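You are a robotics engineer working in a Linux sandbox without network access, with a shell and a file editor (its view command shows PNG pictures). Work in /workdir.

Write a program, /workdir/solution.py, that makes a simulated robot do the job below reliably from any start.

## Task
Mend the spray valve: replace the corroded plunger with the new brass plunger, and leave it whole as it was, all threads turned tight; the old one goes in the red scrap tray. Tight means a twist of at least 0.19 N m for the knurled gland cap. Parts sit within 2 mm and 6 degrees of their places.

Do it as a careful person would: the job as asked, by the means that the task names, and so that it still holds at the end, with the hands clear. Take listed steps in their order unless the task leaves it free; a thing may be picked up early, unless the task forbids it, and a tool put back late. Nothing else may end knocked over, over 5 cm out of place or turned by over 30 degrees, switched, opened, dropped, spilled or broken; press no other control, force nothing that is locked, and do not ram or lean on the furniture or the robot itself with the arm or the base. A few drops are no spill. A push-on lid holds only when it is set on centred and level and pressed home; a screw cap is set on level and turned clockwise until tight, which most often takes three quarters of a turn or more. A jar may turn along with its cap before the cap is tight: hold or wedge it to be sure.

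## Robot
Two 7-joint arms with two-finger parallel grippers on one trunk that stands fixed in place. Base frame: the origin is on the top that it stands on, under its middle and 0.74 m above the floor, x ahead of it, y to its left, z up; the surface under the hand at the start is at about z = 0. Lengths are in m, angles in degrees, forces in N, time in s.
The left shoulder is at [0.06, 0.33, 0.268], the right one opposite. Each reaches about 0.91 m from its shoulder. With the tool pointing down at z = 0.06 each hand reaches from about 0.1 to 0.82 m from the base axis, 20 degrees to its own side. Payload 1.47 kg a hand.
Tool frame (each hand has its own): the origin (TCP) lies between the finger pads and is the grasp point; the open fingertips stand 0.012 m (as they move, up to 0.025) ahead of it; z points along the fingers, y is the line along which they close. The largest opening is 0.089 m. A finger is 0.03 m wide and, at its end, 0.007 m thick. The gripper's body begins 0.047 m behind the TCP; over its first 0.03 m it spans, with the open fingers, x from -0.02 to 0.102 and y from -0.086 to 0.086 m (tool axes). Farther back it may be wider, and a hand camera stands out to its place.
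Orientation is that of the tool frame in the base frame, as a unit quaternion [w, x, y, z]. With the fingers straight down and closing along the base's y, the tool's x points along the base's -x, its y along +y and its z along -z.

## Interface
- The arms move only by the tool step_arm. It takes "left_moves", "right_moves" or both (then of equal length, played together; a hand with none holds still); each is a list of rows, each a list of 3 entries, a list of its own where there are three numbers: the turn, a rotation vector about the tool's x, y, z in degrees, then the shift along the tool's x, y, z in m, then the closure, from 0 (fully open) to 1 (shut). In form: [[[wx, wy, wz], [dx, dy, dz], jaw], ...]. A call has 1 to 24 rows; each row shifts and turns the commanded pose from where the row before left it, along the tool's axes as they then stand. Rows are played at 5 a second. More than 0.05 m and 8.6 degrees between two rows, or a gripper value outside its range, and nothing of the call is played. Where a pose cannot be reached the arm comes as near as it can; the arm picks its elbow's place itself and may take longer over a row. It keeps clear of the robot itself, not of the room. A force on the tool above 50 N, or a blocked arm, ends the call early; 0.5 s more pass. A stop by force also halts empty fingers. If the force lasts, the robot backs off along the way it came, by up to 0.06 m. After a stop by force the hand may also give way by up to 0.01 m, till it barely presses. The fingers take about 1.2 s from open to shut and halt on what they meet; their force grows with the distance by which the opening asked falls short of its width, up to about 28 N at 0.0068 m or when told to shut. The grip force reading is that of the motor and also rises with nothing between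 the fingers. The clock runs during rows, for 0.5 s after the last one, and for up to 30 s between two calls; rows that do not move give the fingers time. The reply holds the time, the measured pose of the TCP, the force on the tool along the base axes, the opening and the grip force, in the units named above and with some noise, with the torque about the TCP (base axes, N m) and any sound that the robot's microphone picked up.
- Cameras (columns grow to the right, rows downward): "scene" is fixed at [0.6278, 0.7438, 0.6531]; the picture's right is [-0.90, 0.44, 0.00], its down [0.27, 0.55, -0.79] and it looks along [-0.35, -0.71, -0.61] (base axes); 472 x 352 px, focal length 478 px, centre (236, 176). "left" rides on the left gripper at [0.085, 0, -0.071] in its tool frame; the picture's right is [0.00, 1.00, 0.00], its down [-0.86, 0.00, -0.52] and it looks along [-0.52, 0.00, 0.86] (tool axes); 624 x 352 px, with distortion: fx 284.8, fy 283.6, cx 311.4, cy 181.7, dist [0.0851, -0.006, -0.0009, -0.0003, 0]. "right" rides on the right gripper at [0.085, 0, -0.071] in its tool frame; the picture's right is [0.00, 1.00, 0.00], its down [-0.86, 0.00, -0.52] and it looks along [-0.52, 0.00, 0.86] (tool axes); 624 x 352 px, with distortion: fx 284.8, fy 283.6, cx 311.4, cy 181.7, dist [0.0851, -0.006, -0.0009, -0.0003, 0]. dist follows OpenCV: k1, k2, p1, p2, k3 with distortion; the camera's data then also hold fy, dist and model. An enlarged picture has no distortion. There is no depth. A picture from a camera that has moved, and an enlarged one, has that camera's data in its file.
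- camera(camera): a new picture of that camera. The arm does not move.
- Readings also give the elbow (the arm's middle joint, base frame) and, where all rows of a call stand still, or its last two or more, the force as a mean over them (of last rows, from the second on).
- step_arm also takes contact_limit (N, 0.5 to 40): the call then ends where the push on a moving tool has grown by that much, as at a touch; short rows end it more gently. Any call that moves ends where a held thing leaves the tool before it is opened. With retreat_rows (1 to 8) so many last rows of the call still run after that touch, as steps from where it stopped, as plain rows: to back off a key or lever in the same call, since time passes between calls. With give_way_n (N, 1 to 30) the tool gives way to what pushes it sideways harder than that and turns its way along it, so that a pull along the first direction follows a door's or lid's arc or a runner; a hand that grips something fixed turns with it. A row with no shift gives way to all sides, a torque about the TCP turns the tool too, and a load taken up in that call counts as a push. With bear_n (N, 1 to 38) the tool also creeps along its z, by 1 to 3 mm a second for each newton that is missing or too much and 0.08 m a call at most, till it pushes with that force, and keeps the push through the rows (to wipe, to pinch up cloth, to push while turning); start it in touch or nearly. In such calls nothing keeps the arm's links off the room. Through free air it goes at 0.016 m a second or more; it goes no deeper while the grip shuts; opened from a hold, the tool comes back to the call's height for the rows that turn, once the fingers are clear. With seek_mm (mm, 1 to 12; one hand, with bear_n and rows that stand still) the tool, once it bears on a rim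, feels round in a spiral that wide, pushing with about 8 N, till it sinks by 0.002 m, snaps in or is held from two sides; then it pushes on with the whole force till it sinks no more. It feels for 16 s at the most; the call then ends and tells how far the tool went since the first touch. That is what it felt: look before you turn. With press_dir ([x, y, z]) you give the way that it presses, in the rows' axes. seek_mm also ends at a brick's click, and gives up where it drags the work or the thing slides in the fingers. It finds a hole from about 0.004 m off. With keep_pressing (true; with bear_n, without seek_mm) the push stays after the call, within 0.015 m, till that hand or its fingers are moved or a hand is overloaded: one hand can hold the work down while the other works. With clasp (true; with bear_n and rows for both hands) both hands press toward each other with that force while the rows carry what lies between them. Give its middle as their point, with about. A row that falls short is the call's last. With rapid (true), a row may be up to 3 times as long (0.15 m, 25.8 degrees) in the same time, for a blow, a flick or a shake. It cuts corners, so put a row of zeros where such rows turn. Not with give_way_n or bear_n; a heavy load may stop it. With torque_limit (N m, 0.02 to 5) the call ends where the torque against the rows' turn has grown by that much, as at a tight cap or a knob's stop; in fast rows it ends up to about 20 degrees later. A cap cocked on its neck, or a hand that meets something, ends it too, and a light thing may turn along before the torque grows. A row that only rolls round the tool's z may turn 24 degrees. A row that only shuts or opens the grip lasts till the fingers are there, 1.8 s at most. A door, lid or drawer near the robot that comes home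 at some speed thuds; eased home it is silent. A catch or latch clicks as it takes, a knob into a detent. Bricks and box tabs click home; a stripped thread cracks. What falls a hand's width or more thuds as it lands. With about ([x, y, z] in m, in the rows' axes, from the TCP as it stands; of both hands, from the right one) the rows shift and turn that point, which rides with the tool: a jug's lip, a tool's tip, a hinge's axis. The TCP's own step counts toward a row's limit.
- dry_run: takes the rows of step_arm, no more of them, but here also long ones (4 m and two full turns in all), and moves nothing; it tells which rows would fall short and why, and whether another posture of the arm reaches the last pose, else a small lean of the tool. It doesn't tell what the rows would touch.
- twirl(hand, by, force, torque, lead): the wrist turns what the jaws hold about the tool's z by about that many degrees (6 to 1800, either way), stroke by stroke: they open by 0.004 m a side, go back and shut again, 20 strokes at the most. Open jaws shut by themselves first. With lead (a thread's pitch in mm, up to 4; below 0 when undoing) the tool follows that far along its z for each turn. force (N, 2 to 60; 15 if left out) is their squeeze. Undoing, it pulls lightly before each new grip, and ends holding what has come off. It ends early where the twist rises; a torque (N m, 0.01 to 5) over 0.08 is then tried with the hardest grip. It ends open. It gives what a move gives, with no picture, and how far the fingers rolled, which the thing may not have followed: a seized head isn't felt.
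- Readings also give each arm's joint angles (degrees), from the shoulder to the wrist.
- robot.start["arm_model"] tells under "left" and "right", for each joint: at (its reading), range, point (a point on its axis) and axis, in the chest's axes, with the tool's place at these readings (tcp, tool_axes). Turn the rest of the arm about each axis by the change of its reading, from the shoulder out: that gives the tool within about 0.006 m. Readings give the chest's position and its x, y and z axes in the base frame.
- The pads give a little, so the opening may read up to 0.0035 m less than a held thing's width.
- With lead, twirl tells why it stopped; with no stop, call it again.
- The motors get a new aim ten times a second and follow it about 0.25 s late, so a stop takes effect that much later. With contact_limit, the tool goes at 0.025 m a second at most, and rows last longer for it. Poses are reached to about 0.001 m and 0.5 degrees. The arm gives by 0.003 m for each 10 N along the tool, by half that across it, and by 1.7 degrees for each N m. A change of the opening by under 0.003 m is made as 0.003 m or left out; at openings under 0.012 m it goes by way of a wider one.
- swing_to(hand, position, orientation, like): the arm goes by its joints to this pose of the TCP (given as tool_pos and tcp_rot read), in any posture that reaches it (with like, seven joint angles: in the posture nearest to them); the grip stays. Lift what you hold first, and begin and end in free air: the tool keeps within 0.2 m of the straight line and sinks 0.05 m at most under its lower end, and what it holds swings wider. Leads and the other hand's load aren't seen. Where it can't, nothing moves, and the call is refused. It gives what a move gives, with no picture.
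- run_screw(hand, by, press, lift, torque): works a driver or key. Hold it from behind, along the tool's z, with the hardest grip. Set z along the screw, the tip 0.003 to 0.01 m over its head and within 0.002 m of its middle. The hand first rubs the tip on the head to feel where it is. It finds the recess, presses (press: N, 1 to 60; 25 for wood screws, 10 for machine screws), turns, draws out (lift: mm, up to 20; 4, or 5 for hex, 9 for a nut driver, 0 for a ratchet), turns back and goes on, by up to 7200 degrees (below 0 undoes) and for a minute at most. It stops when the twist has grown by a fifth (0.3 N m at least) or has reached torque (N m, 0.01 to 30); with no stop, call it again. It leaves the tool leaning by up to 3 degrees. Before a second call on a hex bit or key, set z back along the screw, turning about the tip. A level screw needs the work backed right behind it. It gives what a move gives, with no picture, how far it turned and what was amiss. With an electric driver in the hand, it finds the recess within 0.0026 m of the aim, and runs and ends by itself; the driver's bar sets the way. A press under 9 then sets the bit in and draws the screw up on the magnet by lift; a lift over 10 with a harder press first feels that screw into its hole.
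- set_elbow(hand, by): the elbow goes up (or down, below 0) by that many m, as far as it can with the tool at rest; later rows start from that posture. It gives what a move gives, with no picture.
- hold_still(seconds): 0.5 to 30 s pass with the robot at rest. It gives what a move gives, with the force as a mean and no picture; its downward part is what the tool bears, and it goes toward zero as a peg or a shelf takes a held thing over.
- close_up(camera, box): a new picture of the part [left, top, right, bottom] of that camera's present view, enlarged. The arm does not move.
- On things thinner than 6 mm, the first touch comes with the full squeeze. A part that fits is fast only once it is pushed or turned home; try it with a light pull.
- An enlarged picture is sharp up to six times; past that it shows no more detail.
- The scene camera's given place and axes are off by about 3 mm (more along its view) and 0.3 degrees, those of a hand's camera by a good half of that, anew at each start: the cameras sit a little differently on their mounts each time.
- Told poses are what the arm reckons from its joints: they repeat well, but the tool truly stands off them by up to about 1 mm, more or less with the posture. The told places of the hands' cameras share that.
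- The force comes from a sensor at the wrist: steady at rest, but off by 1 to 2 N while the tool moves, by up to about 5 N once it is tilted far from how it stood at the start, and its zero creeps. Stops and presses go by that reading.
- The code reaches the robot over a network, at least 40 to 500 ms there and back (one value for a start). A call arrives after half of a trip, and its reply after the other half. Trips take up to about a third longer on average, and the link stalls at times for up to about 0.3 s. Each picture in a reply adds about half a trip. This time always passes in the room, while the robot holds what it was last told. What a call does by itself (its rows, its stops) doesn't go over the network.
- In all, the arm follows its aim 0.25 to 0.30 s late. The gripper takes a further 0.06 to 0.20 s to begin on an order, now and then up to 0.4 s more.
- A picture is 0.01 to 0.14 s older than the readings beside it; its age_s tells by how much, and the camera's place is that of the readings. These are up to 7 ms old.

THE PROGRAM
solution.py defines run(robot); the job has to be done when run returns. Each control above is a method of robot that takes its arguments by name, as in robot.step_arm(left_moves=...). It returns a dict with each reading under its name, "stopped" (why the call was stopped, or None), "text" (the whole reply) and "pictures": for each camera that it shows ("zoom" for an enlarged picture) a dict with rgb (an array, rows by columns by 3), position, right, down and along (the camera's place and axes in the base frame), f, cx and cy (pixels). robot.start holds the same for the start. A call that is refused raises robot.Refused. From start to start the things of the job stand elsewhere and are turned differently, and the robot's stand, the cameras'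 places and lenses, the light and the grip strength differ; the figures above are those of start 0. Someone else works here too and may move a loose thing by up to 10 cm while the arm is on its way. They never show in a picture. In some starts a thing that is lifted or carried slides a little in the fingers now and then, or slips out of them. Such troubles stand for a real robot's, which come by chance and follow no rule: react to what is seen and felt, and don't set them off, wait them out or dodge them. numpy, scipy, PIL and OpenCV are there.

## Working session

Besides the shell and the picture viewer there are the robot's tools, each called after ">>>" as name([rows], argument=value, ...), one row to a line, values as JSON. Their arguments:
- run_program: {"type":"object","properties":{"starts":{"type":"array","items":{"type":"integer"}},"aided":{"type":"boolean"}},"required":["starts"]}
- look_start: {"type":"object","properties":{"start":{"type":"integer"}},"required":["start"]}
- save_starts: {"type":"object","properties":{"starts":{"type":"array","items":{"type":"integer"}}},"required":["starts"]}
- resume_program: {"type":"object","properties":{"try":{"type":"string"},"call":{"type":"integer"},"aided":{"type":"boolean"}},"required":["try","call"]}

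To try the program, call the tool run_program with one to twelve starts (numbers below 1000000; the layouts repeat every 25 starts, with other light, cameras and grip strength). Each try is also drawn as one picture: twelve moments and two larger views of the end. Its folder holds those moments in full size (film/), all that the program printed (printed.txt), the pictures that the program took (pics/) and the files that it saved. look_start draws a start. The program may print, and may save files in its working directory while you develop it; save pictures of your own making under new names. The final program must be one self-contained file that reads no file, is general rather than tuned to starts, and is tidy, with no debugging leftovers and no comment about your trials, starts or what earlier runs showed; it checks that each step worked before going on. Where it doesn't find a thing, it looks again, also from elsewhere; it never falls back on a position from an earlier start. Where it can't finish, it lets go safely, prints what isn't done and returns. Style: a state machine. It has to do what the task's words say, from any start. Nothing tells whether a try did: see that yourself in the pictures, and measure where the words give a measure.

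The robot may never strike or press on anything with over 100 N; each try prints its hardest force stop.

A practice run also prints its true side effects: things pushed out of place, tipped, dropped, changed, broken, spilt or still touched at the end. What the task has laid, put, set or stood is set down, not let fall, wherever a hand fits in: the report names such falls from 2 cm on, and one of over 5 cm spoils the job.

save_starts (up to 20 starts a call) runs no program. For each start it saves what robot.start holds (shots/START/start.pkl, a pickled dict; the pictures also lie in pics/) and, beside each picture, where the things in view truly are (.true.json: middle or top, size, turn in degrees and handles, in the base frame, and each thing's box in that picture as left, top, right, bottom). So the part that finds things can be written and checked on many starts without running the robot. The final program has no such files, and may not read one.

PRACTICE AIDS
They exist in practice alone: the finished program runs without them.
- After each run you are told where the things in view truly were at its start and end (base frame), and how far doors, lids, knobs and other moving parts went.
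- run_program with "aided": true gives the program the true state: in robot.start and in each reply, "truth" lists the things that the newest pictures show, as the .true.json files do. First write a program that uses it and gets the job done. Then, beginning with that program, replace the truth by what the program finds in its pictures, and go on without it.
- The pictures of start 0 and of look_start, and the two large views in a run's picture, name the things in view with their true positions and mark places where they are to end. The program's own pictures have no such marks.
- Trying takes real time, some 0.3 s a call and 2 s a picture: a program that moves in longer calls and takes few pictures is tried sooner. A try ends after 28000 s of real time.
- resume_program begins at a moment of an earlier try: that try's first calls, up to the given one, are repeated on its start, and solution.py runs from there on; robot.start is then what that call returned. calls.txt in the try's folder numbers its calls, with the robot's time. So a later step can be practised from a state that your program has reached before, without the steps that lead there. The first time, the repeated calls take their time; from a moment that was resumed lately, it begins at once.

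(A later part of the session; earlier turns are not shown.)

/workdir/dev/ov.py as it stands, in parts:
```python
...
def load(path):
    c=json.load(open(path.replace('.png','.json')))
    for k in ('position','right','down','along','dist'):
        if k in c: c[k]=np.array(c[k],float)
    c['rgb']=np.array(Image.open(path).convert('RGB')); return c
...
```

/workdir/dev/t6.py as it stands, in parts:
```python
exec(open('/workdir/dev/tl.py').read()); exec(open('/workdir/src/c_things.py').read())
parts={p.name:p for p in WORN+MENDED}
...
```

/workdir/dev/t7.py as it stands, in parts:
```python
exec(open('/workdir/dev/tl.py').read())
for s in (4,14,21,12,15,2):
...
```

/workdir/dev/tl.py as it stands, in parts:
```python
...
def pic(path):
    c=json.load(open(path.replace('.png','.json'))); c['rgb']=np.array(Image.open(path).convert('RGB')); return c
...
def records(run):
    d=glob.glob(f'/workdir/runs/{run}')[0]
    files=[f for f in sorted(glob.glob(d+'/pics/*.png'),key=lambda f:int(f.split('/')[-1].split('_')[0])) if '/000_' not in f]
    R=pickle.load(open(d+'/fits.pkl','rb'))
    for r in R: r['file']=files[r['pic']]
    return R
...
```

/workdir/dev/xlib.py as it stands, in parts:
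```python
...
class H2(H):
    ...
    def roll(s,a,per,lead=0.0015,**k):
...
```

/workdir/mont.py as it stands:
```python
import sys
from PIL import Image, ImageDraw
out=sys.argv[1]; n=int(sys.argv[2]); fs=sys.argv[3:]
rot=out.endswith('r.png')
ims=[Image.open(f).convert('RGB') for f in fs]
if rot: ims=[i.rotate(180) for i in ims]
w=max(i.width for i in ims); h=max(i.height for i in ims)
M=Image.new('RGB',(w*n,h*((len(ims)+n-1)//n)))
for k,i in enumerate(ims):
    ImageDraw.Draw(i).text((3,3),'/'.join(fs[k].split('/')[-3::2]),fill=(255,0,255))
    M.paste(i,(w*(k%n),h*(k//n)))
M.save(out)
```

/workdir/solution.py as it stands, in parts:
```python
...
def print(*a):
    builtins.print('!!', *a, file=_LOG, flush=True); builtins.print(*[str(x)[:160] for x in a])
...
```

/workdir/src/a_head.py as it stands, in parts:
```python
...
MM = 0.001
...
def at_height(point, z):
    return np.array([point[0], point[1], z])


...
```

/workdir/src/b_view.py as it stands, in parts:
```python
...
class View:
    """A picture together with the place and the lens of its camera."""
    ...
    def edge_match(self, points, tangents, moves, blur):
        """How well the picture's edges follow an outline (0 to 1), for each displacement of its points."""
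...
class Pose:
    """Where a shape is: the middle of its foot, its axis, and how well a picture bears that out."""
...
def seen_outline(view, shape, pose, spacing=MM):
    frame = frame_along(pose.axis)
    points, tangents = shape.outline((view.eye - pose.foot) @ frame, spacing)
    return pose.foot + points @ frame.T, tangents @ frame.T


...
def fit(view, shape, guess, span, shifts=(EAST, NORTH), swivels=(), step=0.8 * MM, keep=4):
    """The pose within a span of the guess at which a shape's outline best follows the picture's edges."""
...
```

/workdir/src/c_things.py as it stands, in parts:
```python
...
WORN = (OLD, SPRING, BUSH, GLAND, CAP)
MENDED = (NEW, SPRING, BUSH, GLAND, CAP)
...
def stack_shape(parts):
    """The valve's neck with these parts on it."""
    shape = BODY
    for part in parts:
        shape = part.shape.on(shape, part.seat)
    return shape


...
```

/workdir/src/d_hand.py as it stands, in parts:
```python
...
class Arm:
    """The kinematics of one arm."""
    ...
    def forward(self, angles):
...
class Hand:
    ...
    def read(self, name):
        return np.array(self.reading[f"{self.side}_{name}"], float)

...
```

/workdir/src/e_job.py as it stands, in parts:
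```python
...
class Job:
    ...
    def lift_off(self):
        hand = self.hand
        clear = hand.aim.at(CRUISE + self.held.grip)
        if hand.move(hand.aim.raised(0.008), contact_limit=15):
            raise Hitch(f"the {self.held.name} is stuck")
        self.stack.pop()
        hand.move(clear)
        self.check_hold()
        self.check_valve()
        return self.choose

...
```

```bash
cd /workdir; grep -E "^==|^[0-9]+ (step|swing)" runs/015_start16/log.txt | sed -E 's/ F \[.*J / J /' | cut -c1-120 | awk 'NR%3==0 || /==/' | head -90
```

```text
== survey  5
== sight_valve  5
6 step_ r 5  t11.5/25 [0.2942, -0.1383, 0.1847] J [63, -33, -22, 152, -14, 60, 11]  
== search  5
10 step_ r 9  t16.9/33 [0.364, 0.1273, 0.1998] J [100, 24, -51, 100, 21, 66, -112]  
== take_off  5
14 step_ r 1  t24.6/49 [0.2949, -0.1381, 0.1694] J [89, -42, -46, 152, -33, 64, -88]  
== lift_off blue push cap 5
== set_down blue push cap 4
25 step_ r 1 {'contact_limit': 4} t38.4/74 [0.2883, 0.1629, 0.0347] J [102, 38, -41, 110, 34, 45, -150]  
28 step_ r 2  t42.1/78 [0.2883, 0.1621, 0.072] J [104, 33, -43, 110, 29, 49, -148]  
== unscrew  4
31 step_ r 16  t51.7/88 [0.2947, -0.1383, 0.1862] J [148, 66, -122, 148, 51, 85, 83]  
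35 step_ r 1  t56.5/96 [0.295, -0.1386, 0.1192] J [147, 64, -111, 154, 60, 76, 81]  
38 step_ r 1  t64.8/113 [0.2951, -0.1384, 0.1201] J [143, 74, -110, 152, 65, 85, 77]  
41 step_ r 1  t72.9/126 [0.295, -0.1375, 0.1212] J [142, 74, -110, 152, 65, 85, 77]  
44 step_ r 1  t80.4/141 [0.2951, -0.1383, 0.1223] J [143, 74, -110, 152, 65, 85, 77]  
47 step_ r 1  t88.5/156 [0.2951, -0.1381, 0.1234] J [142, 75, -111, 152, 65, 86, 77]  
50 step_ r 1  t93.2/168 [0.2953, -0.1384, 0.1244] J [166, 39, -125, 156, 39, 55, -158]  
53 step_ r 11  t100.5/181 [0.2954, -0.1381, 0.1238] J [166, 39, -125, 156, 38, 55, -158]  
== lift_off knurled gland cap 4
55 step_ r 1 {'contact_limit': 15} t102.7/185 [0.2951, -0.138, 0.1376] J [166, 41, -127, 155, 38, 58, -158]  
== set_down knurled gland cap 3
59 step_ r 7  t106.8/196 [0.3275, 0.0585, 0.1964] J [136, 27, -90, 118, 31, 65, -131]  
64 step_ r 4 {'contact_limit': 2.5} t113.7/213 [0.3283, 0.0602, 0.0495] J [116, 37, -63, 125, 46, 47, -140] STOP stopped
== take_off  3
71 step_ r 1 {'contact_limit': 5} t121.3/226 [0.2954, -0.1379, 0.129] J [167, 39, -127, 156, 37, 56, -154]  
== lift_off gland bush 3
73 step_ r 1 {'contact_limit': 15} t124.2/232 [0.2954, -0.1378, 0.1372] J [167, 40, -128, 155, 37, 58, -154]  
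== set_down gland bush 2
77 step_ r 11  t129.2/245 [0.3799, 0.1716, 0.1768] J [101, 41, -59, 88, 36, 71, -130]  
82 step_ r 4 {'contact_limit': 2.5} t135.5/261 [0.3817, 0.1685, 0.0307] J [96, 52, -50, 94, 46, 56, -135] STOP stopped i
== take_off  2
89 step_ r 1 {'contact_limit': 5} t143.8/272 [0.2946, -0.1373, 0.112] J [167, 35, -125, 157, 37, 51, -155]  
== lift_off return spring 2
91 step_ r 1 {'contact_limit': 15} t146.7/276 [0.2948, -0.1376, 0.1199] J [168, 37, -126, 157, 37, 53, -155]  
== set_down return spring 1
95 step_ r 10  t151.6/288 [0.3368, 0.1304, 0.1821] J [121, 45, -80, 103, 46, 74, -80]  
100 step_ r 4 {'contact_limit': 2.5} t158.1/304 [0.3457, 0.122, 0.036] J [114, 56, -68, 109, 61, 61, -77] STOP stopped i
== take_off  1
107 step_ r 1 {'contact_limit': 5} t166.9/318 [0.295, -0.1379, 0.1236] J [157, 48, -118, 155, 48, 63, -96]  
== lift_off corroded plunger 1
109 step_ r 1 {'contact_limit': 15} t169.2/321 [0.295, -0.1384, 0.1316] J [157, 49, -119, 154, 47, 64, -95]  
== set_down corroded plunger 0
113 step_ r 9  t173.4/329 [0.3469, -0.3946, 0.203] J [136, 39, -152, 151, 19, 66, -125]  
118 step_ r 4 {'contact_limit': 2.5} t179.0/340 [0.3506, -0.3981, 0.0575] J [131, 16, -140, 163, 20, 31, -122] STOP stop
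== pick_up  0
125 step_ r 1 {'contact_limit': 5} t189.0/355 [0.4365, 0.0961, 0.0579] J [93, 46, -54, 101, 45, 56, -77]  
== put_on new brass plunger 0
133 step_ r 4 {'contact_limit': 4} t197.6/373 [0.295, -0.1376, 0.1334] J [158, 48, -120, 154, 46, 64, -95] STOP stopped 
136 step_ r 2  t202.2/381 [0.2944, -0.1374, 0.185] J [159, 52, -128, 150, 41, 73, -94]  
== pick_up  1
140 step_ r 1  t207.0/390 [0.3457, 0.1216, 0.0564] J [114, 52, -68, 109, 57, 61, -75]  
143 step_ r 1  t211.3/398 [0.3458, 0.1218, 0.0561] J [114, 52, -68, 109, 57, 61, -75]  
== put_on return spring 1
148 step_ r 1  t216.3/413 [0.2944, -0.1374, 0.1711] J [160, 50, -126, 151, 41, 70, -93]  
151 step_ r 1  t222.5/425 [0.2949, -0.1369, 0.1123] J [157, 45, -116, 156, 48, 59, -95]  
== pick_up  2
154 step_ r 12  t227.1/432 [0.3814, 0.1696, 0.0632] J [104, 57, -63, 93, 55, 66, -70]  
158 step_ r 1  t231.4/440 [0.3823, 0.1688, 0.0309] J [102, 59, -60, 94, 57, 63, -71]  
== put_on gland bush 2
161 step_ r 13  t235.8/447 [0.2942, -0.137, 0.1765] J [160, 50, -128, 150, 40, 71, -92]  
166 step_ r 5 {'contact_limit': 3} t241.3/458 [0.2951, -0.1369, 0.1288] J [159, 46, -120, 155, 45, 62, -93] STOP stopped
== pick_up  3
173 step_ r 1 {'contact_limit': 5} t249.7/469 [0.329, 0.0612, 0.0504] J [122, 46, -71, 123, 56, 55, -78]  
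== put_on knurled gland cap 3
181 step_ r 15 {'contact_limit': 4} t261.6/492 [0.294, -0.1372, 0.1266] J [164, 42, -123, 156, 41, 58, -160]  
== tighten knurled gland cap 4
183 step_ r 11 {'torque_limit': 0.1} t265.7/501 [0.2949, -0.1388, 0.1237] J [142, 76, -111, 152, 65, 86, 77]  
186 step_ r 11 {'torque_limit': 0.1} t275.3/515 [0.2951, -0.139, 0.1222] J [142, 76, -110, 152, 66, 87, 77]  
189 step_ r 11 {'torque_limit': 0.1} t283.8/534 [0.2953, -0.1389, 0.122] J [142, 76, -110, 152, 65, 86, 77]  
192 step_ r 11 {'torque_limit': 0.1} t292.4/552 [0.295, -0.139, 0.1206] J [142, 75, -110, 153, 66, 86, 77]  
195 step_ r 11 {'torque_limit': 0.1} t302.1/578 [0.2952, -0.1393, 0.1191] J [143, 75, -110, 153, 66, 85, 77]  
198 step_ r 22 {'torque_limit': 0.1} t311.2/605 [0.2943, -0.1386, 0.1189] J [148, 64, -111, 154, 60, 75, -23] STOP stopp
201 step_ r 1  t314.4/612 [0.2957, -0.1385, 0.1191] J [147, 65, -111, 154, 61, 77, -13]  
204 step_ r 1  t316.9/618 [0.2955, -0.1386, 0.119] J [146, 67, -111, 153, 62, 78, -2]  
207 step_ r 2  t320.0/623 [0.2954, -0.1385, 0.1856] J [145, 68, -122, 148, 52, 87, 4]  
== pick_up  4
210 swing r 0  t322.9/628 [0.2841, -0.1211, 0.1513] J [131, 53, -116, 148, 63, 96, -22] STOP stops so far: 1, the hardes
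```

```bash
cd /workdir; cat > dev/x8.py <<'EOF'
import numpy as np
from scipy.spatial.transform import Rotation as Rot
def run(robot):
    s = 'left' if robot.start['left_gripper_force'] > 10 else 'right'
    st = {'r': robot.start}
    def show(tag, r):
        st['r'] = r
        T = [(t['name'][:6], t['centre'], t['tilt']) for t in r.get('truth', []) if t['name'].startswith(('new', 'spray'))and 'centre' in t]
        ex = [l for l in r['text'].split('\n') if not l.startswith(('left_', 'right_', 'chest', 'clock')) and 'joints allow' not in l]
        print(tag, 't', r['clock'], r[s + '_tool_pos'], 'F', r[s + '_force'], T, ' '.join(ex)[:330])
        return r
    def rows(tag, L, **k):
        return show(tag, robot.step_arm(**{s + '_moves': [[[0, 0, 0], list(d), 0.99] for d in L]}, **k))
    p0 = np.array(robot.start[s + '_tool_pos']); q0 = robot.start[s + '_tcp_rot']
    R0 = Rot.from_quat(np.roll(q0, -1)).as_matrix()
    def reset(off):
        rows('up', [(0, 0, -0.025)])
        p = p0 + off
        show('swing', robot.swing_to(hand=s, position=[p[0], p[1], 0.1415], orientation=q0, like=st['r'][s + '_joint angles']))
        rows('touch', [(0, 0, 0.004)] * 4, contact_limit=4)
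    rows('touch', [(0, 0, 0.004)] * 4, contact_limit=4)
    rows('A seek', [(0, 0, 0)] * 2, bear_n=8, seek_mm=3)
    reset(np.zeros(3))
    rows('B push', [(0, 0, 0.002)] * 8, contact_limit=12)
    reset(np.zeros(3))
    rows('C bear', [(0, 0, 0)] * 12, bear_n=6, give_way_n=1.5)
    reset(np.array([0.0, -0.002, 0]))
    rows('D seek', [(0, 0, 0)] * 2, bear_n=8, seek_mm=4)
    rows('up', [(0, 0, -0.04)] * 2)
    show('elbow', robot.set_elbow(hand=s, by=0.2))
    print(st['r'][s + '_joint angles'])
EOF
cp dev/x8.py solution.py
```

```text
(no output)
```

>>> resume_program(try="015_start10", call=132, aided=true)

```text
start 10: the program ran to its end; ended at 298 s after 16 calls; force stops 0; side effects: valve plunger is still touched; picture: runs/016_start10/film.png
truly, at the start (base frame, m): clamped spray head middle [0.353, 0.105, 0.041], turned -128.0 degrees; new brass plunger middle [0.509, 0.289, 0.035], turned -138.0 degrees; blue push cap middle [0.383, 0.145, 0.129], turned -128.0 degrees; knurled gland cap middle [0.383, 0.145, 0.094], turned -128.0 degrees; valve scrap top [0.17, -0.028, 0.004], turned -135.0 degrees; spray valve leaflet middle [0.589, 0.055, 0.133], turned -130.0 degrees; yellow parts tray middle [0.496, 0.364, 0.007], turned -138.0 degrees; red scrap tray middle [0.17, -0.028, 0.007], turned -135.0 degrees
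truly, at the end (base frame, m): clamped spray head middle [0.353, 0.105, 0.041], turned -128.0 degrees; new brass plunger middle [0.384, 0.145, 0.181], turned -135.0 degrees; return spring middle [0.474, 0.384, 0.015], turned 171.0 degrees; blue push cap middle [0.484, 0.45, 0.013], turned -79.0 degrees; knurled gland cap middle [0.418, 0.361, 0.026], turned -55.0 degrees; corroded plunger middle [0.176, -0.034, 0.035], turned -127.0 degrees; valve scrap top [0.17, -0.028, 0.004], turned -135.0 degrees; spray valve leaflet middle [0.589, 0.055, 0.133], turned -130.0 degrees; yellow parts tray middle [0.496, 0.364, 0.007], turned -138.0 degrees; red scrap tray middle [0.17, -0.028, 0.007], turned -135.0 degrees
 [0.383, 0.144, 0.111], 0), ('spray ', [0.589, 0.055, 0.133], 0)] stopped in row 4 (left hand): the force on the tool changed by as much as was asked; the commanded pose now lies on the row's line, as far along as the tool got
B push t 272.3 [0.3826, 0.1431, 0.1343] F [-0.6, 0.3, 0.7] [('new br', [0.383, 0.143, 0.111], 0), ('spray ', [0.589, 0.055, 0.133], 0)] stopped in row 5 (left hand): the force on the tool changed by as much as was asked; the commanded pose now lies on the row's line, as far along as the tool got
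up t 273.6 [0.3812, 0.1432, 0.1589] F [0.0, -0.4, -0.9] [('new br', [0.382, 0.144, 0.136], 0), ('spray ', [0.589, 0.055, 0.133], 0)] 
swing t 274.9 [0.3817, 0.1428, 0.1413] F [0.0, -0.3, -0.6] [('new br', [0.382, 0.143, 0.118], 0), ('spray ', [0.589, 0.055, 0.133], 0)] 
touch t 276.6 [0.3819, 0.1434, 0.1342] F [-0.4, 0.1, -0.1] [('new br', [0.382, 0.144, 0.111], 0), ('spray ', [0.589, 0.055, 0.133], 0)] stopped in row 4 (left hand): the force on the tool changed by as much as was asked; the commanded pose now lies on the row's line, as far along as the tool got
C bear t 280.1 [0.3816, 0.1443, 0.1316] F [1.9, 0.2, 0.7] [('new br', [0.382, 0.145, 0.109], 1), ('spray ', [0.589, 0.055, 0.133], 0)] 
up t 281.4 [0.381, 0.1443, 0.1548] F [-0.3, -0.4, -1.0] [('new br', [0.381, 0.144, 0.132], 0), ('spray ', [0.589, 0.055, 0.133], 0)] 
swing t 282.7 [0.3823, 0.141, 0.1419] F [-0.1, -0.4, -0.5] [('new br', [0.383, 0.141, 0.119], 0), ('spray ', [0.589, 0.055, 0.133], 0)] 
touch t 284.4 [0.3815, 0.1412, 0.1356] F [-0.6, 0.3, 0.4] [('new br', [0.382, 0.142, 0.113], 0), ('spray ', [0.589, 0.055, 0.133], 0)] stopped in row 3 (left hand): the force on the tool changed by as much as was asked; the commanded pose now lies on the row's line, as far along as the tool got
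D seek t 295.3 [0.384, 0.1451, 0.1239] F [-1.0, 0.0, 0.9] [('new br', [0.385, 0.146, 0.101], 4), ('spray ', [0.589, 0.055, 0.133], 0)] the left tool went since the first touch: [0.0022, 0.004, -0.0118] stopped in row 2 (left hand): it sank and bears again, or is held from two sides; the commanded pose is now the measured one
up t 296.7 [0.3837, 0.1447, 0.204] F [-0.4, -0.5, -0.9] [('new br', [0.384, 0.145, 0.182], 4), ('spray ', [0.589, 0.055, 0.133], 0)] 
elbow t 298.1 [0.3837, 0.1447, 0.2039] F [-0.4, -0.5, -0.9] [('new br', [0.384, 0.145, 0.181], 4), ('spray ', [0.589, 0.055, 0.133], 0)] left hand out of reach, approached as far as the arm can: row 1
[8.0, -18.5, 20.7, 138.8, 6.8, 58.5, 58.2]
```

>>> resume_program(try="015_start17", call=132, aided=true)

```text
start 17: the program ran to its end; ended at 269 s after 16 calls; force stops 0; side effects: valve plunger is still touched; picture: runs/017_start17/film.png
truly, at the start (base frame, m): clamped spray head middle [0.361, -0.194, 0.041], turned -147.0 degrees; new brass plunger middle [0.435, 0.041, 0.035], turned -84.0 degrees; blue push cap middle [0.403, -0.166, 0.129], turned -147.0 degrees; knurled gland cap middle [0.403, -0.166, 0.094], turned -147.0 degrees; valve scrap top [0.34, -0.4, 0.004], turned -90.0 degrees; yellow parts tray middle [0.366, 0.074, 0.007], turned -84.0 degrees; red scrap tray middle [0.34, -0.4, 0.007], turned -90.0 degrees; spray valve leaflet middle [0.609, -0.15, 0.133], turned -90.0 degrees
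truly, at the end (base frame, m): clamped spray head middle [0.361, -0.194, 0.041], turned -147.0 degrees; new brass plunger middle [0.401, -0.167, 0.181], turned -79.0 degrees; return spring middle [0.338, 0.079, 0.015], turned 154.0 degrees; gland bush middle [0.384, 0.116, 0.009], turned -144.0 degrees; blue push cap middle [0.292, 0.117, 0.013], turned -106.0 degrees; knurled gland cap middle [0.325, 0.011, 0.026], turned -56.0 degrees; corroded plunger middle [0.351, -0.401, 0.035], turned -146.0 degrees; valve scrap top [0.34, -0.4, 0.004], turned -90.0 degrees; spray valve leaflet middle [0.609, -0.15, 0.133], turned -90.0 degrees; red scrap tray middle [0.34, -0.4, 0.007], turned -90.0 degrees; yellow parts tray middle [0.366, 0.074, 0.007], turned -84.0 degrees
 ('spray ', [0.609, -0.15, 0.133], 0)] stopped in row 3 (right hand): the force on the tool changed by as much as was asked; the commanded pose now lies on the row's line, as far along as the tool got
B push t 245.4 [0.404, -0.167, 0.1343] F [-0.3, -0.4, 1.1] [('new br', [0.404, -0.167, 0.111], 0), ('spray ', [0.609, -0.15, 0.133], 0)] stopped in row 5 (right hand): the force on the tool changed by as much as was asked; the commanded pose now lies on the row's line, as far along as the tool got
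up t 246.4 [0.404, -0.1676, 0.1593] F [0.1, -0.2, 0.6] [('new br', [0.404, -0.168, 0.136], 0), ('spray ', [0.609, -0.15, 0.133], 0)] 
swing t 247.5 [0.4039, -0.1677, 0.1415] F [0.1, -0.3, 0.1] [('new br', [0.404, -0.168, 0.118], 0), ('spray ', [0.609, -0.15, 0.133], 0)] 
touch t 249.1 [0.4039, -0.1674, 0.1344] F [-0.5, -0.4, 1.1] [('new br', [0.404, -0.167, 0.111], 0), ('spray ', [0.609, -0.15, 0.133], 0)] stopped in row 4 (right hand): the force on the tool changed by as much as was asked; the commanded pose now lies on the row's line, as far along as the tool got
C bear t 252.3 [0.4039, -0.1664, 0.1338] F [-1.5, 0.7, 5.2] [('new br', [0.404, -0.167, 0.111], 0), ('spray ', [0.609, -0.15, 0.133], 0)] 
up t 253.4 [0.4029, -0.1675, 0.1563] F [0.2, -0.2, 0.5] [('new br', [0.403, -0.168, 0.133], 1), ('spray ', [0.609, -0.15, 0.133], 0)] 
swing t 254.6 [0.404, -0.1694, 0.142] F [0.3, -0.1, 0.1] [('new br', [0.404, -0.169, 0.119], 1), ('spray ', [0.609, -0.15, 0.133], 0)] 
touch t 256.0 [0.4042, -0.1692, 0.1361] F [-0.2, -0.4, 0.8] [('new br', [0.404, -0.169, 0.113], 1), ('spray ', [0.609, -0.15, 0.133], 0)] stopped in row 3 (right hand): the force on the tool changed by as much as was asked; the commanded pose now lies on the row's line, as far along as the tool got
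D seek t 266.1 [0.4018, -0.1657, 0.1241] F [0.4, -0.1, 1.2] [('new br', [0.402, -0.165, 0.101], 3), ('spray ', [0.609, -0.15, 0.133], 0)] the right tool went since the first touch: [-0.0026, 0.0033, -0.012] stopped in row 2 (right hand): it sank and bears again, or is held from two sides; the commanded pose is now the measured one
up t 267.3 [0.4006, -0.1675, 0.2038] F [0.3, -0.3, 0.5] [('new br', [0.401, -0.167, 0.181], 3), ('spray ', [0.609, -0.15, 0.133], 0)] 
elbow t 268.5 [0.4006, -0.1676, 0.2038] F [0.2, -0.1, -0.3] [('new br', [0.401, -0.167, 0.181], 3), ('spray ', [0.609, -0.15, 0.133], 0)] right hand out of reach, approached as far as the arm can: row 1
[51.8, -18.9, -25.1, 138.7, -8.4, 57.6, -61.4]
```

```bash
cd /workdir; for d in 016_start10 017_start17; do head -7 runs/$d/printed.txt | sed -E "s/, \('spray.*0\)\]//" | cut -c1-330; done; ls runs/017_start17 runs/017_start17/film; ls runs/015_start17/pics | tail -12
```

```text
touch t 262.6 [0.3818, 0.1436, 0.1343] F [1.2, 0.9, -0.3] [('new br', [0.382, 0.144, 0.111], 0) stopped in row 4 (left hand): the force on the tool changed by as much as was asked; the commanded pose now lies on the row's line, as far along as the tool got
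A seek t 266.1 [0.3828, 0.1437, 0.124] F [-0.2, 0.0, 0.5] [('new br', [0.383, 0.144, 0.101], 0) the left tool went since the first touch: [0.0003, 0.0003, -0.0097] stopped in row 2 (left hand): it sank and bears again, or is held from two sides; the commanded pose is now the measured one
up t 267.3 [0.3826, 0.1436, 0.1492] F [-0.2, 0.0, -0.6] [('new br', [0.383, 0.144, 0.126], 0) 
swing t 268.6 [0.381, 0.1431, 0.1414] F [-0.4, -0.4, -0.5] [('new br', [0.382, 0.143, 0.118], 0) 
touch t 270.4 [0.3823, 0.1432, 0.1343] F [-0.5, 0.5, 0.0] [('new br', [0.383, 0.144, 0.111], 0) stopped in row 4 (left hand): the force on the tool changed by as much as was asked; the commanded pose now lies on the row's line, as far along as the tool got
B push t 272.3 [0.3826, 0.1431, 0.1343] F [-0.6, 0.3, 0.7] [('new br', [0.383, 0.143, 0.111], 0) stopped in row 5 (left hand): the force on the tool changed by as much as was asked; the commanded pose now lies on the row's line, as far along as the tool got
up t 273.6 [0.3812, 0.1432, 0.1589] F [0.0, -0.4, -0.9] [('new br', [0.382, 0.144, 0.136], 0) 
touch t 236.5 [0.4039, -0.1672, 0.1346] F [-0.8, -0.3, 1.2] [('new br', [0.404, -0.167, 0.111], 0) stopped in row 4 (right hand): the force on the tool changed by as much as was asked; the commanded pose now lies on the row's line, as far along as the tool got
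A seek t 239.9 [0.4028, -0.1674, 0.1242] F [0.2, 0.2, 1.4] [('new br', [0.403, -0.167, 0.101], 1) the right tool went since the first touch: [-0.0015, -0.0005, -0.01] stopped in row 2 (right hand): it sank and bears again, or is held from two sides; the commanded pose is now the measured one
up t 241.0 [0.4029, -0.168, 0.1489] F [0.3, -0.2, -0.4] [('new br', [0.403, -0.168, 0.126], 1) 
swing t 242.1 [0.4046, -0.1674, 0.1415] F [0.2, -0.2, -0.1] [('new br', [0.405, -0.167, 0.118], 0) 
touch t 243.6 [0.4038, -0.1677, 0.1345] F [-0.5, -0.1, 0.5] [('new br', [0.404, -0.168, 0.111], 0) stopped in row 3 (right hand): the force on the tool changed by as much as was asked; the commanded pose now lies on the row's line, as far along as the tool got
B push t 245.4 [0.404, -0.167, 0.1343] F [-0.3, -0.4, 1.1] [('new br', [0.404, -0.167, 0.111], 0) stopped in row 5 (right hand): the force on the tool changed by as much as was asked; the commanded pose now lies on the row's line, as far along as the tool got
up t 246.4 [0.404, -0.1676, 0.1593] F [0.1, -0.2, 0.6] [('new br', [0.404, -0.168, 0.136], 0) 
runs/017_start17:
calls.txt
film
film.png
printed.txt
solution.py

runs/017_start17/film:
00_0s.png
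01_16s.png
02_40s.png
03_57s.png
04_77s.png
05_94s.png
06_120s.png
07_142s.png
08_168s.png
09_201s.png
10_237s.png
11_269s.png
143_zoom.json
143_zoom.png
150_zoom.json
150_zoom.png
152_zoom.json
152_zoom.png
158_zoom.json
158_zoom.png
160_zoom.json
160_zoom.png
161_zoom.json
161_zoom.png
```

```bash
cd /workdir; cat > dev/t8.py <<'EOF'
exec(open('/workdir/dev/tl.py').read()); exec(open('/workdir/src/c_things.py').read())
import collections
P={p.name:p for p in WORN+MENDED}
out=collections.defaultdict(list)
for run in sorted(glob.glob('/workdir/runs/015_*')):
    for r in records(run.split('/')[-1]):
        if r['fn']!='check_valve': continue
        v=View(pic(r['file']),r['gains'],r['tool'][0],r['mount']); n=len(r['stack']); foot=r['found'][0]
        sc=[]
        for k in range(6):
            pts,tg=seen_outline(v,stack_shape(WORN[:k]),Pose(foot))
            sc.append(v.edge_match(pts,tg,np.zeros((1,1,3)),0.15*MM)[0])
        top=[]
        for k in range(1,6):
            part=WORN[k-1]
            pts,tg=seen_outline(v,stack_shape(WORN[:k]),Pose(foot)); 
            p=fit(v,part.shape,Pose(at_height(foot,part.seat)),0.001)
            top.append(p.score)
        out[(n,r['held'] is not None)].append(sc+top)
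for k in sorted(out):
    a=np.array(out[k]); print(k,len(a),'argmax',np.bincount(a[:,:6].argmax(1),minlength=6)); print('   min',a.min(0).round(2)); print('   max',a.max(0).round(2))
EOF
time python3 dev/t8.py
```

```text
(0, True) 24 argmax [24  0  0  0  0  0]
   min [ 0.45  0.34  0.27  0.23  0.01 -0.02  0.11  0.12 -0.11 -0.02 -0.1 ]
   max [0.57 0.41 0.34 0.34 0.1  0.09 0.25 0.19 0.07 0.08 0.18]
(1, False) 20 argmax [ 0 20  0  0  0  0]
   min [ 0.42  0.48  0.35  0.33  0.05 -0.04  0.49 -0.06 -0.2  -0.03 -0.02]
   max [0.54 0.61 0.44 0.4  0.12 0.08 0.69 0.16 0.04 0.06 0.15]
(1, True) 20 argmax [ 0 20  0  0  0  0]
   min [ 0.4   0.49  0.36  0.34  0.05 -0.05  0.5  -0.05 -0.2  -0.05 -0.02]
   max [0.52 0.61 0.44 0.4  0.11 0.06 0.68 0.12 0.01 0.06 0.17]
(2, False) 20 argmax [ 0  0 20  0  0  0]
   min [ 0.32  0.35  0.45  0.36  0.07 -0.01  0.3   0.41 -0.05 -0.01 -0.01]
   max [0.42 0.45 0.53 0.43 0.13 0.09 0.44 0.58 0.1  0.06 0.17]
(2, True) 20 argmax [ 0  0 20  0  0  0]
   min [ 0.35  0.36  0.46  0.36  0.07 -0.01  0.3   0.43 -0.06 -0.01 -0.04]
   max [0.44 0.44 0.52 0.42 0.14 0.07 0.42 0.55 0.1  0.09 0.21]
(3, False) 20 argmax [ 0  0  0 20  0  0]
   min [ 0.32  0.33  0.35  0.44  0.03 -0.    0.3   0.13  0.42  0.01  0.04]
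   max [0.43 0.45 0.45 0.55 0.15 0.09 0.42 0.25 0.56 0.1  0.22]
(3, True) 20 argmax [ 0  0  0 20  0  0]
   min [ 0.31  0.28  0.3   0.43  0.02 -0.01  0.21  0.16  0.5   0.01  0.03]
   max [0.4  0.35 0.37 0.5  0.11 0.08 0.27 0.21 0.58 0.1  0.21]
(4, False) 20 argmax [ 0  0  0  0 20  0]
   min [ 0.    0.03  0.03  0.04  0.38  0.29  0.09 -0.02  0.01  0.35  0.  ]
   max [0.09 0.12 0.13 0.12 0.51 0.4  0.18 0.07 0.06 0.52 0.09]
(4, True) 19 argmax [ 0  0  0  0 19  0]
   min [-0.02  0.02  0.01  0.02  0.38  0.26  0.   -0.12 -0.06  0.36 -0.06]
   max [0.1  0.11 0.07 0.08 0.48 0.37 0.14 0.   0.04 0.5  0.09]
(5, False) 19 argmax [ 0  0  0  0  0 19]
   min [-0.04 -0.13 -0.1  -0.03  0.24  0.4  -0.17  0.05  0.23  0.27  0.67]
   max [ 0.07 -0.03  0.    0.06  0.33  0.52 -0.05  0.13  0.33  0.4   0.76]
real	2m35.313s
user	2m26.516s
sys	0m6.415s
```

```bash
cd /workdir; cat > dev/t9.py <<'EOF'
exec(open('/workdir/dev/tl.py').read()); exec(open('/workdir/src/c_things.py').read()); exec(open('/workdir/src/d_hand.py').read())
import re
for run in sorted(glob.glob('/workdir/runs/01[45]_*')):
    s=int(run.split('start')[1]); st=pickle.load(open(f'/workdir/shots/{s}/start.pkl','rb')); A={k[0]:Arm(st,k) for k in ('left','right')}
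    low=(9,); j3=0;j7=0
    for l in open(run+'/log.txt'):
        m=re.match(r'(\d+) (step_|swing) (.).* J (\[[-\d, ]+\])',l)
        if m:
            J=np.array(eval(m.group(4)),float); p,R,pts,ax=A[m.group(3)].forward(J)
            if pts[3][2]<low[0]: low=(round(pts[3][2],3),pts[3][:2],J,m.group(1))
            j3=max(j3,abs(J[2])); j7=max(j7,abs(J[6]))
    print(s,low,j3,j7)
print(st['arm_model']['right']['range']); print(pts)
EOF
python3 dev/t9.py; python3 mont.py /tmp/a.png 2 $(ls runs/015_start3/pics/*_right.png runs/015_start3/pics/*_left.png 2>/dev/null | grep -v 000_ | sed -n '3p;6p') $(ls runs/015_start10/pics/*_left.png | grep -v 000_ | sed -n '3p;7p')
```

```text
12 (np.float64(0.437), array([ 0.1516, -0.5571]), array([103., -62., -47., 154., -41.,  81., -89.]), '55') 111.0 143.0
14 (np.float64(0.39), array([0.1642, 0.5806]), array([104., -72., -51., 165., -48.,  82., -86.]), '31') 90.0 135.0
15 (np.float64(0.316), array([-0.1124,  0.5676]), array([ 46., -87., -51., 152., -53., 104., -72.]), '10') 88.0 140.0
2 (np.float64(0.49), array([0.1826, 0.4862]), array([ 116.,  -35., -127.,  122.,  -42.,   43.,  -60.]), '26') 127.0 130.0
21 (np.float64(0.254), array([-0.0462,  0.6076]), array([  62., -100.,  -44.,  158.,  -48.,  115.,  -66.]), '10') 87.0 137.0
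4 (np.float64(0.442), array([ 0.2411, -0.17  ]), array([ 36.,  45.,  26.,  91., -24.,  50., -94.]), '153') 38.0 130.0
10 (np.float64(0.523), array([0.2118, 0.3551]), array([-11.,  21.,   5., 126.,  -4.,  33.,  91.]), '83') 56.0 129.0
11 (np.float64(0.349), array([-0.107, -0.563]), array([ 44., -76., -79., 162., -75.,  80.,  -7.]), '123') 80.0 147.0
13 (np.float64(0.531), array([0.2002, 0.3397]), array([ -4.,  18.,   0., 130.,   0.,  32.,  49.]), '161') 47.0 132.0
16 (np.float64(0.356), array([-0.1302, -0.1187]), array([ 142.,   76., -110.,  152.,   66.,   87.,   77.]), '186') 152.0 160.0
17 (np.float64(0.49), array([ 0.1444, -0.1504]), array([  69.,   32.,  -16.,  109.,   13.,   41., -107.]), '83') 60.0 131.0
18 (np.float64(0.531), array([0.1996, 0.3451]), array([ -5.,  18.,  -3., 130.,   2.,  31.,  48.]), '157') 47.0 142.0
3 (np.float64(0.525), array([0.2063, 0.2991]), array([ 22.,  21., -30., 130.,  19.,  33.,  54.]), '81') 47.0 130.0
5 (np.float64(0.518), array([0.2171, 0.293 ]), array([ 19.,  23., -18., 125.,  12.,  34.,  40.]), '156') 57.0 131.0
6 (np.float64(0.531), array([0.194, 0.369]), array([-21.,  18.,  13., 133.,  -7.,  30.,  93.]), '86') 69.0 139.0
7 (np.float64(0.458), array([ 0.2293, -0.1755]), array([ 37.,  41.,  24.,  97., -21.,  47.,  -6.]), '157') 31.0 131.0
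8 (np.float64(0.519), array([0.0609, 0.4899]), array([  77.,  -39.,  -45.,  149.,  -30.,   64., -102.]), '30') 66.0 131.0
9 (np.float64(0.51), array([0.074 , 0.5034]), array([  82.,  -42.,  -47.,  149.,  -32.,   66., -100.]), '30') 74.0 132.0
[[-175.0, 175.0], [-116.0, 118.0], [-175.0, 175.0], [-3.0, 181.0], [-175.0, 175.0], [-95.0, 178.0], [-175.0, 175.0]]
[[ 0.0597  0.3302  0.268 ]
 [ 0.0597  0.3302  0.268 ]
 [-0.0314  0.3916  0.5398]
 [ 0.0114  0.3682  0.5593]
 [ 0.27    0.2161  0.3769]
 [ 0.27    0.2161  0.3769]
 [ 0.3336  0.1778  0.2786]]
```

View /tmp/a.png

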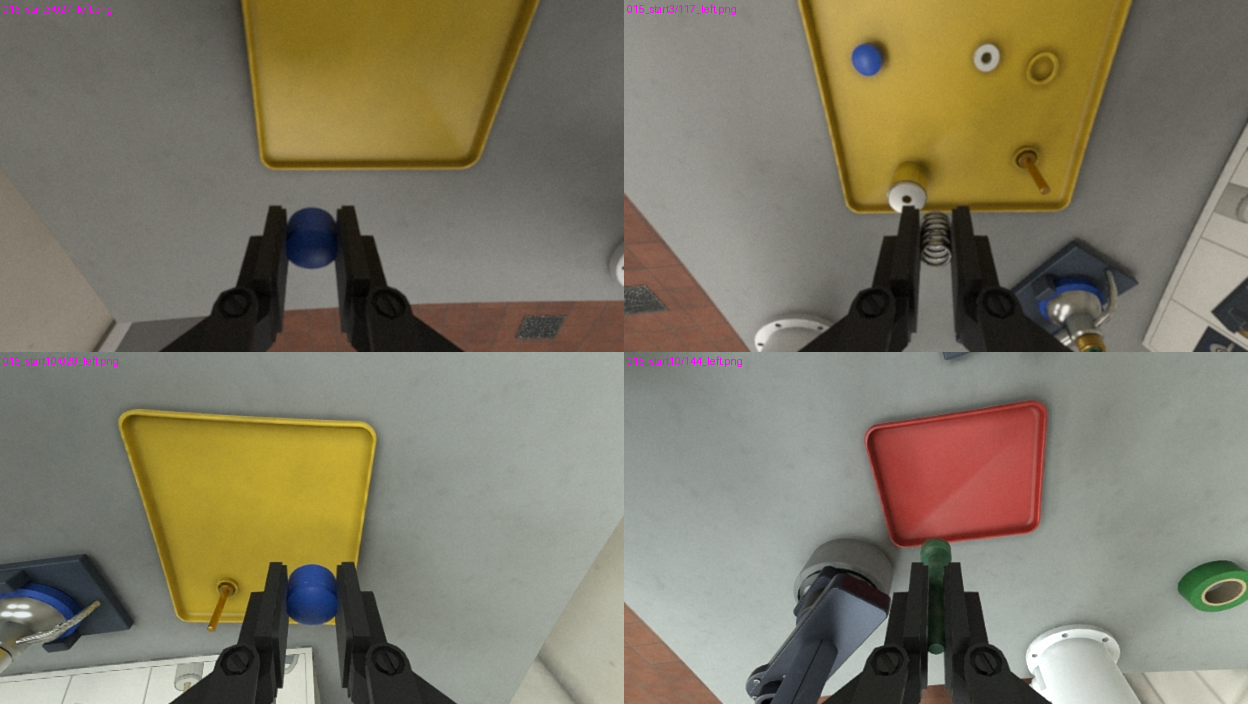

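```bash
cd /workdir; python3 - <<'EOF'
from PIL import Image
import glob
fs=['shots/10/pics/000_scene.png' if glob.glob('shots/10/pics/000_scene.png') else glob.glob('shots/10/**/*scene.png',recursive=True)[0]]+sorted(glob.glob('runs/015_start10/film/*.png'))[8:9]
print(fs)
ims=[Image.open(f).convert('RGB') for f in fs]; print([i.size for i in ims])
ims=[i.resize((int(i.width*480/i.height),480)) for i in ims]
M=Image.new('RGB',(sum(i.width for i in ims),480)); x=0
for i in ims: M.paste(i,(x,0)); x+=i.width
M.save('/tmp/a.png')
EOF
```

```text
['shots/10/pics/000_scene.png', 'runs/015_start10/film/08_163s.png']
[(472, 352), (640, 400)]
```

View /tmp/a.png

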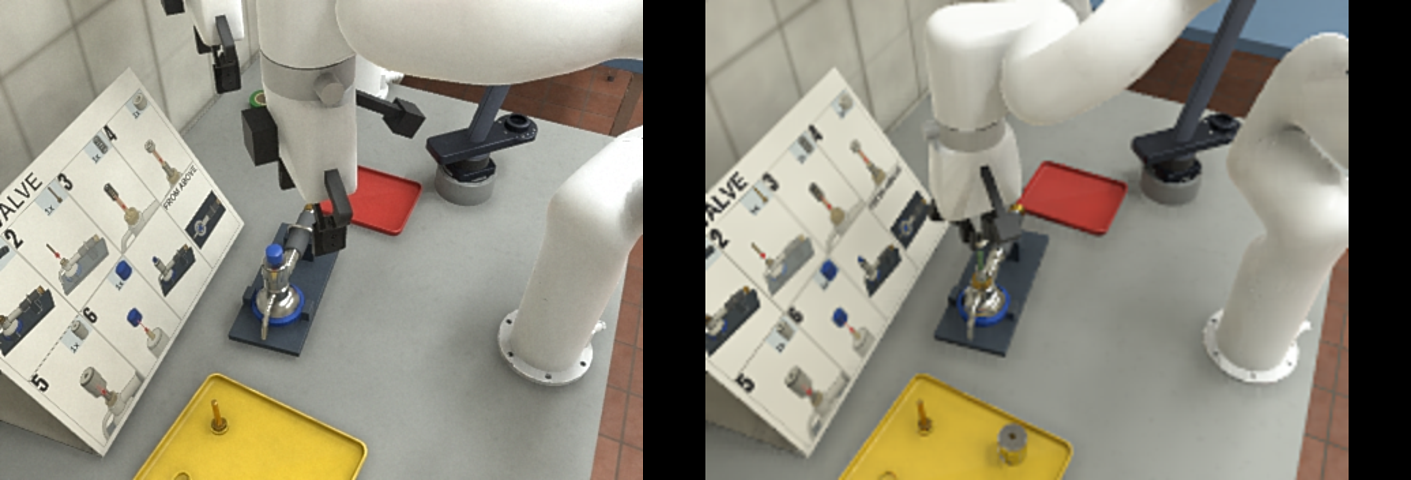

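```bash
cd /workdir; ls shots/10 shots/10/* | head -20; python3 - <<'EOF'
import json,glob,numpy as np
np.set_printoptions(precision=3,suppress=True,linewidth=200)
for s in range(25):
    T={}
    for f in glob.glob(f'shots/{s}/**/*.true.json',recursive=True)+glob.glob(f'pics/*{s}*true.json')*0:
        d=json.load(open(f)); d=d if isinstance(d,list) else d.get('things',d)
        for t in d: T[t['name']]=t
    if s==10:
        for t in T.values(): print({k:v for k,v in t.items() if k!='box'})
    L=T.get('spray valve leaflet')
    if not L: print(s,'no leaflet',list(T)); continue
    c=np.array(L['centre'][:2]); a=np.radians(L['yaw']); ex=np.array([np.cos(a),np.sin(a)]); ey=np.array([-ex[1],ex[0]])
    def loc(p): return np.array([(p-c)@ex,(p-c)@ey])
    o=[]
    for n,sz in (('yellow parts tray',(.2,.23)),('red scrap tray',(.13,.16))):
        if n in T:
            t=T[n]; b=np.radians(t['yaw']); u=np.array([np.cos(b),np.sin(b)]); v=np.array([-u[1],u[0]]); sz=t['size']
            P=[loc(np.array(t['centre'][:2])+i*u*(sz[0]/2-.035)+j*v*(sz[1]/2-.035)) for i in np.linspace(-1,1,9) for j in np.linspace(-1,1,9)]
            d=[np.linalg.norm(np.maximum(np.abs(p)-np.array(L['size'][:2])/2,0)) for p in P]
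            o.append((n[:3],round(min(d),3),P[int(np.argmin(d))]))
    print(s,c,L['yaw'],'valve',loc(np.array(T['blue push cap']['centre'][:2])) if 'blue push cap' in T else None,o)
EOF
```

```text
shots/10/start.pkl

shots/10:
pics
start.pkl

shots/10/pics:
000_left.json
000_left.png
000_left.true.json
000_right.json
000_right.png
000_right.true.json
000_scene.json
000_scene.png
000_scene.true.json
0 [0.572 0.012] -136.0 valve [ 0.031 -0.229] [('red', np.float64(0.133), array([ 0.286, -0.206]))]
1 [ 0.534 -0.007] -136.0 valve [ 0.001 -0.203] [('yel', np.float64(0.103), array([-0.191, -0.199])), ('red', np.float64(0.103), array([ 0.246, -0.193]))]
2 [ 0.548 -0.012] -134.0 valve [ 0.028 -0.28 ] [('yel', np.float64(0.095), array([-0.244, -0.185])), ('red', np.float64(0.124), array([ 0.245, -0.215]))]
3 [0.592 0.032] -135.0 valve [ 0.085 -0.216] [('yel', np.float64(0.155), array([-0.215, -0.251]))]
4 [ 0.605 -0.079] -90.0 valve [ 0.006 -0.193] [('yel', np.float64(0.067), array([-0.218, -0.163])), ('red', np.float64(0.127), array([ 0.241, -0.22 ]))]
5 [ 0.55  -0.009] -136.0 valve [ 0.023 -0.247] [('yel', np.float64(0.084), array([-0.117, -0.18 ])), ('red', np.float64(0.119), array([ 0.256, -0.206]))]
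6 [ 0.53  -0.004] -138.0 valve [ 0.018 -0.233] [('yel', np.float64(0.118), array([-0.182, -0.214])), ('red', np.float64(0.093), array([ 0.251, -0.18 ]))]
7 [ 0.609 -0.15 ] -90.0 valve [-0.03  -0.193] [('yel', np.float64(0.055), array([-0.215, -0.152])), ('red', np.float64(0.128), array([ 0.22 , -0.224]))]
8 [0.57  0.039] -127.0 valve [ 0.022 -0.268] [('yel', np.float64(0.112), array([-0.216, -0.208])), ('red', np.float64(0.147), array([ 0.271, -0.23 ]))]
9 [0.558 0.067] -130.0 valve [ 0.058 -0.241] [('yel', np.float64(0.069), array([-0.133, -0.166]))]
{'name': 'clamped spray head', 'centre': [0.353, 0.105, 0.041], 'size': [0.23, 0.104, 0.082], 'yaw': -128.0, 'tilt': 0, 'foot_top_z': [0.0, 0.082]}
{'name': 'new brass plunger', 'centre': [0.509, 0.289, 0.035], 'size': [0.016, 0.016, 0.062], 'yaw': -138.0, 'tilt': 0, 'foot_top_z': [0.004, 0.066]}
{'name': 'blue push cap', 'centre': [0.383, 0.145, 0.129], 'size': [0.022, 0.022, 0.018], 'yaw': -128.0, 'tilt': 0, 'foot_top_z': [0.12, 0.138]}
{'name': 'knurled gland cap', 'centre': [0.383, 0.145, 0.094], 'size': [0.036, 0.036, 0.044], 'yaw': -128.0, 'tilt': 0, 'foot_top_z': [0.072, 0.116]}
{'name': 'valve scrap', 'top': [0.17, -0.028, 0.004], 'size': [0.124, 0.154], 'yaw': -135.0}
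{'name': 'spray valve leaflet', 'centre': [0.589, 0.055, 0.133], 'size': [0.42, 0.193, 0.265], 'yaw': -130.0, 'tilt': 0, 'foot_top_z': [0.0, 0.265]}
{'name': 'yellow parts tray', 'centre': [0.496, 0.364, 0.007], 'size': [0.2, 0.23, 0.014], 'yaw': -138.0, 'tilt': 0, 'foot_top_z': [0.0, 0.014]}
{'name': 'red scrap tray', 'centre': [0.17, -0.028, 0.007], 'size': [0.13, 0.16, 0.014], 'yaw': -135.0, 'tilt': 0, 'foot_top_z': [0.0, 0.014]}
10 [0.589 0.055] -130.0 valve [ 0.063 -0.216] [('yel', np.float64(0.087), array([-0.23 , -0.182])), ('red', np.float64(0.157), array([ 0.307, -0.22 ]))]
11 [ 0.525 -0.189] -93.0 valve [ 0.013 -0.235] [('yel', np.float64(0.143), array([-0.255, -0.232])), ('red', np.float64(0.087), array([ 0.241, -0.178]))]
12 no leaflet ['clamped spray head', 'new brass plunger', 'blue push cap', 'knurled gland cap', 'valve scrap', 'red scrap tray', 'insulating tape', 'yellow parts tray']
13 [ 0.542 -0.021] -135.0 valve [ 0.042 -0.197] [('yel', np.float64(0.122), array([-0.153, -0.218])), ('red', np.float64(0.12), array([ 0.238, -0.213]))]
14 [0.502 0.009] -142.0 valve [ 0.143 -0.297] [('yel', np.float64(0.095), array([-0.011, -0.191]))]
15 [0.535 0.182] -85.0 valve [-0.064 -0.262] [('yel', np.float64(0.067), array([-0.243, -0.155])), ('red', np.float64(0.12), array([ 0.184, -0.217]))]
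16 [ 0.609 -0.15 ] -90.0 valve [-0.011 -0.314] [('yel', np.float64(0.059), array([-0.223, -0.154])), ('red', np.float64(0.128), array([ 0.22 , -0.224]))]
17 [ 0.609 -0.15 ] -90.0 valve [ 0.016 -0.206] [('yel', np.float64(0.06), array([-0.168, -0.157])), ('red', np.float64(0.128), array([ 0.22 , -0.224]))]
18 [0.566 0.025] -137.0 valve [ 0.051 -0.184] [('yel', np.float64(0.117), array([-0.135, -0.213]))]
19 [0.572 0.023] -136.0 valve [ 0.045 -0.204] [('yel', np.float64(0.125), array([-0.224, -0.221]))]
20 [ 0.584 -0.235] -90.0 valve [-0.042 -0.206] [('yel', np.float64(0.057), array([-0.219, -0.153])), ('red', np.float64(0.102), array([ 0.185, -0.199]))]
21 [0.496 0.076] -89.0 valve [-0.095 -0.301] [('red', np.float64(0.117), array([ 0.142, -0.214]))]
22 [ 0.609 -0.15 ] -90.0 valve [-0.01  -0.255] [('yel', np.float64(0.074), array([-0.228, -0.168])), ('red', np.float64(0.128), array([ 0.22 , -0.224]))]
23 [0.53  0.006] -145.0 valve [ 0.045 -0.213] [('yel', np.float64(0.136), array([-0.117, -0.232]))]
24 [ 0.609 -0.1  ] -90.0 valve [-0.012 -0.376] [('yel', np.float64(0.058), array([-0.196, -0.154])), ('red', np.float64(0.128), array([ 0.22 , -0.224]))]
```

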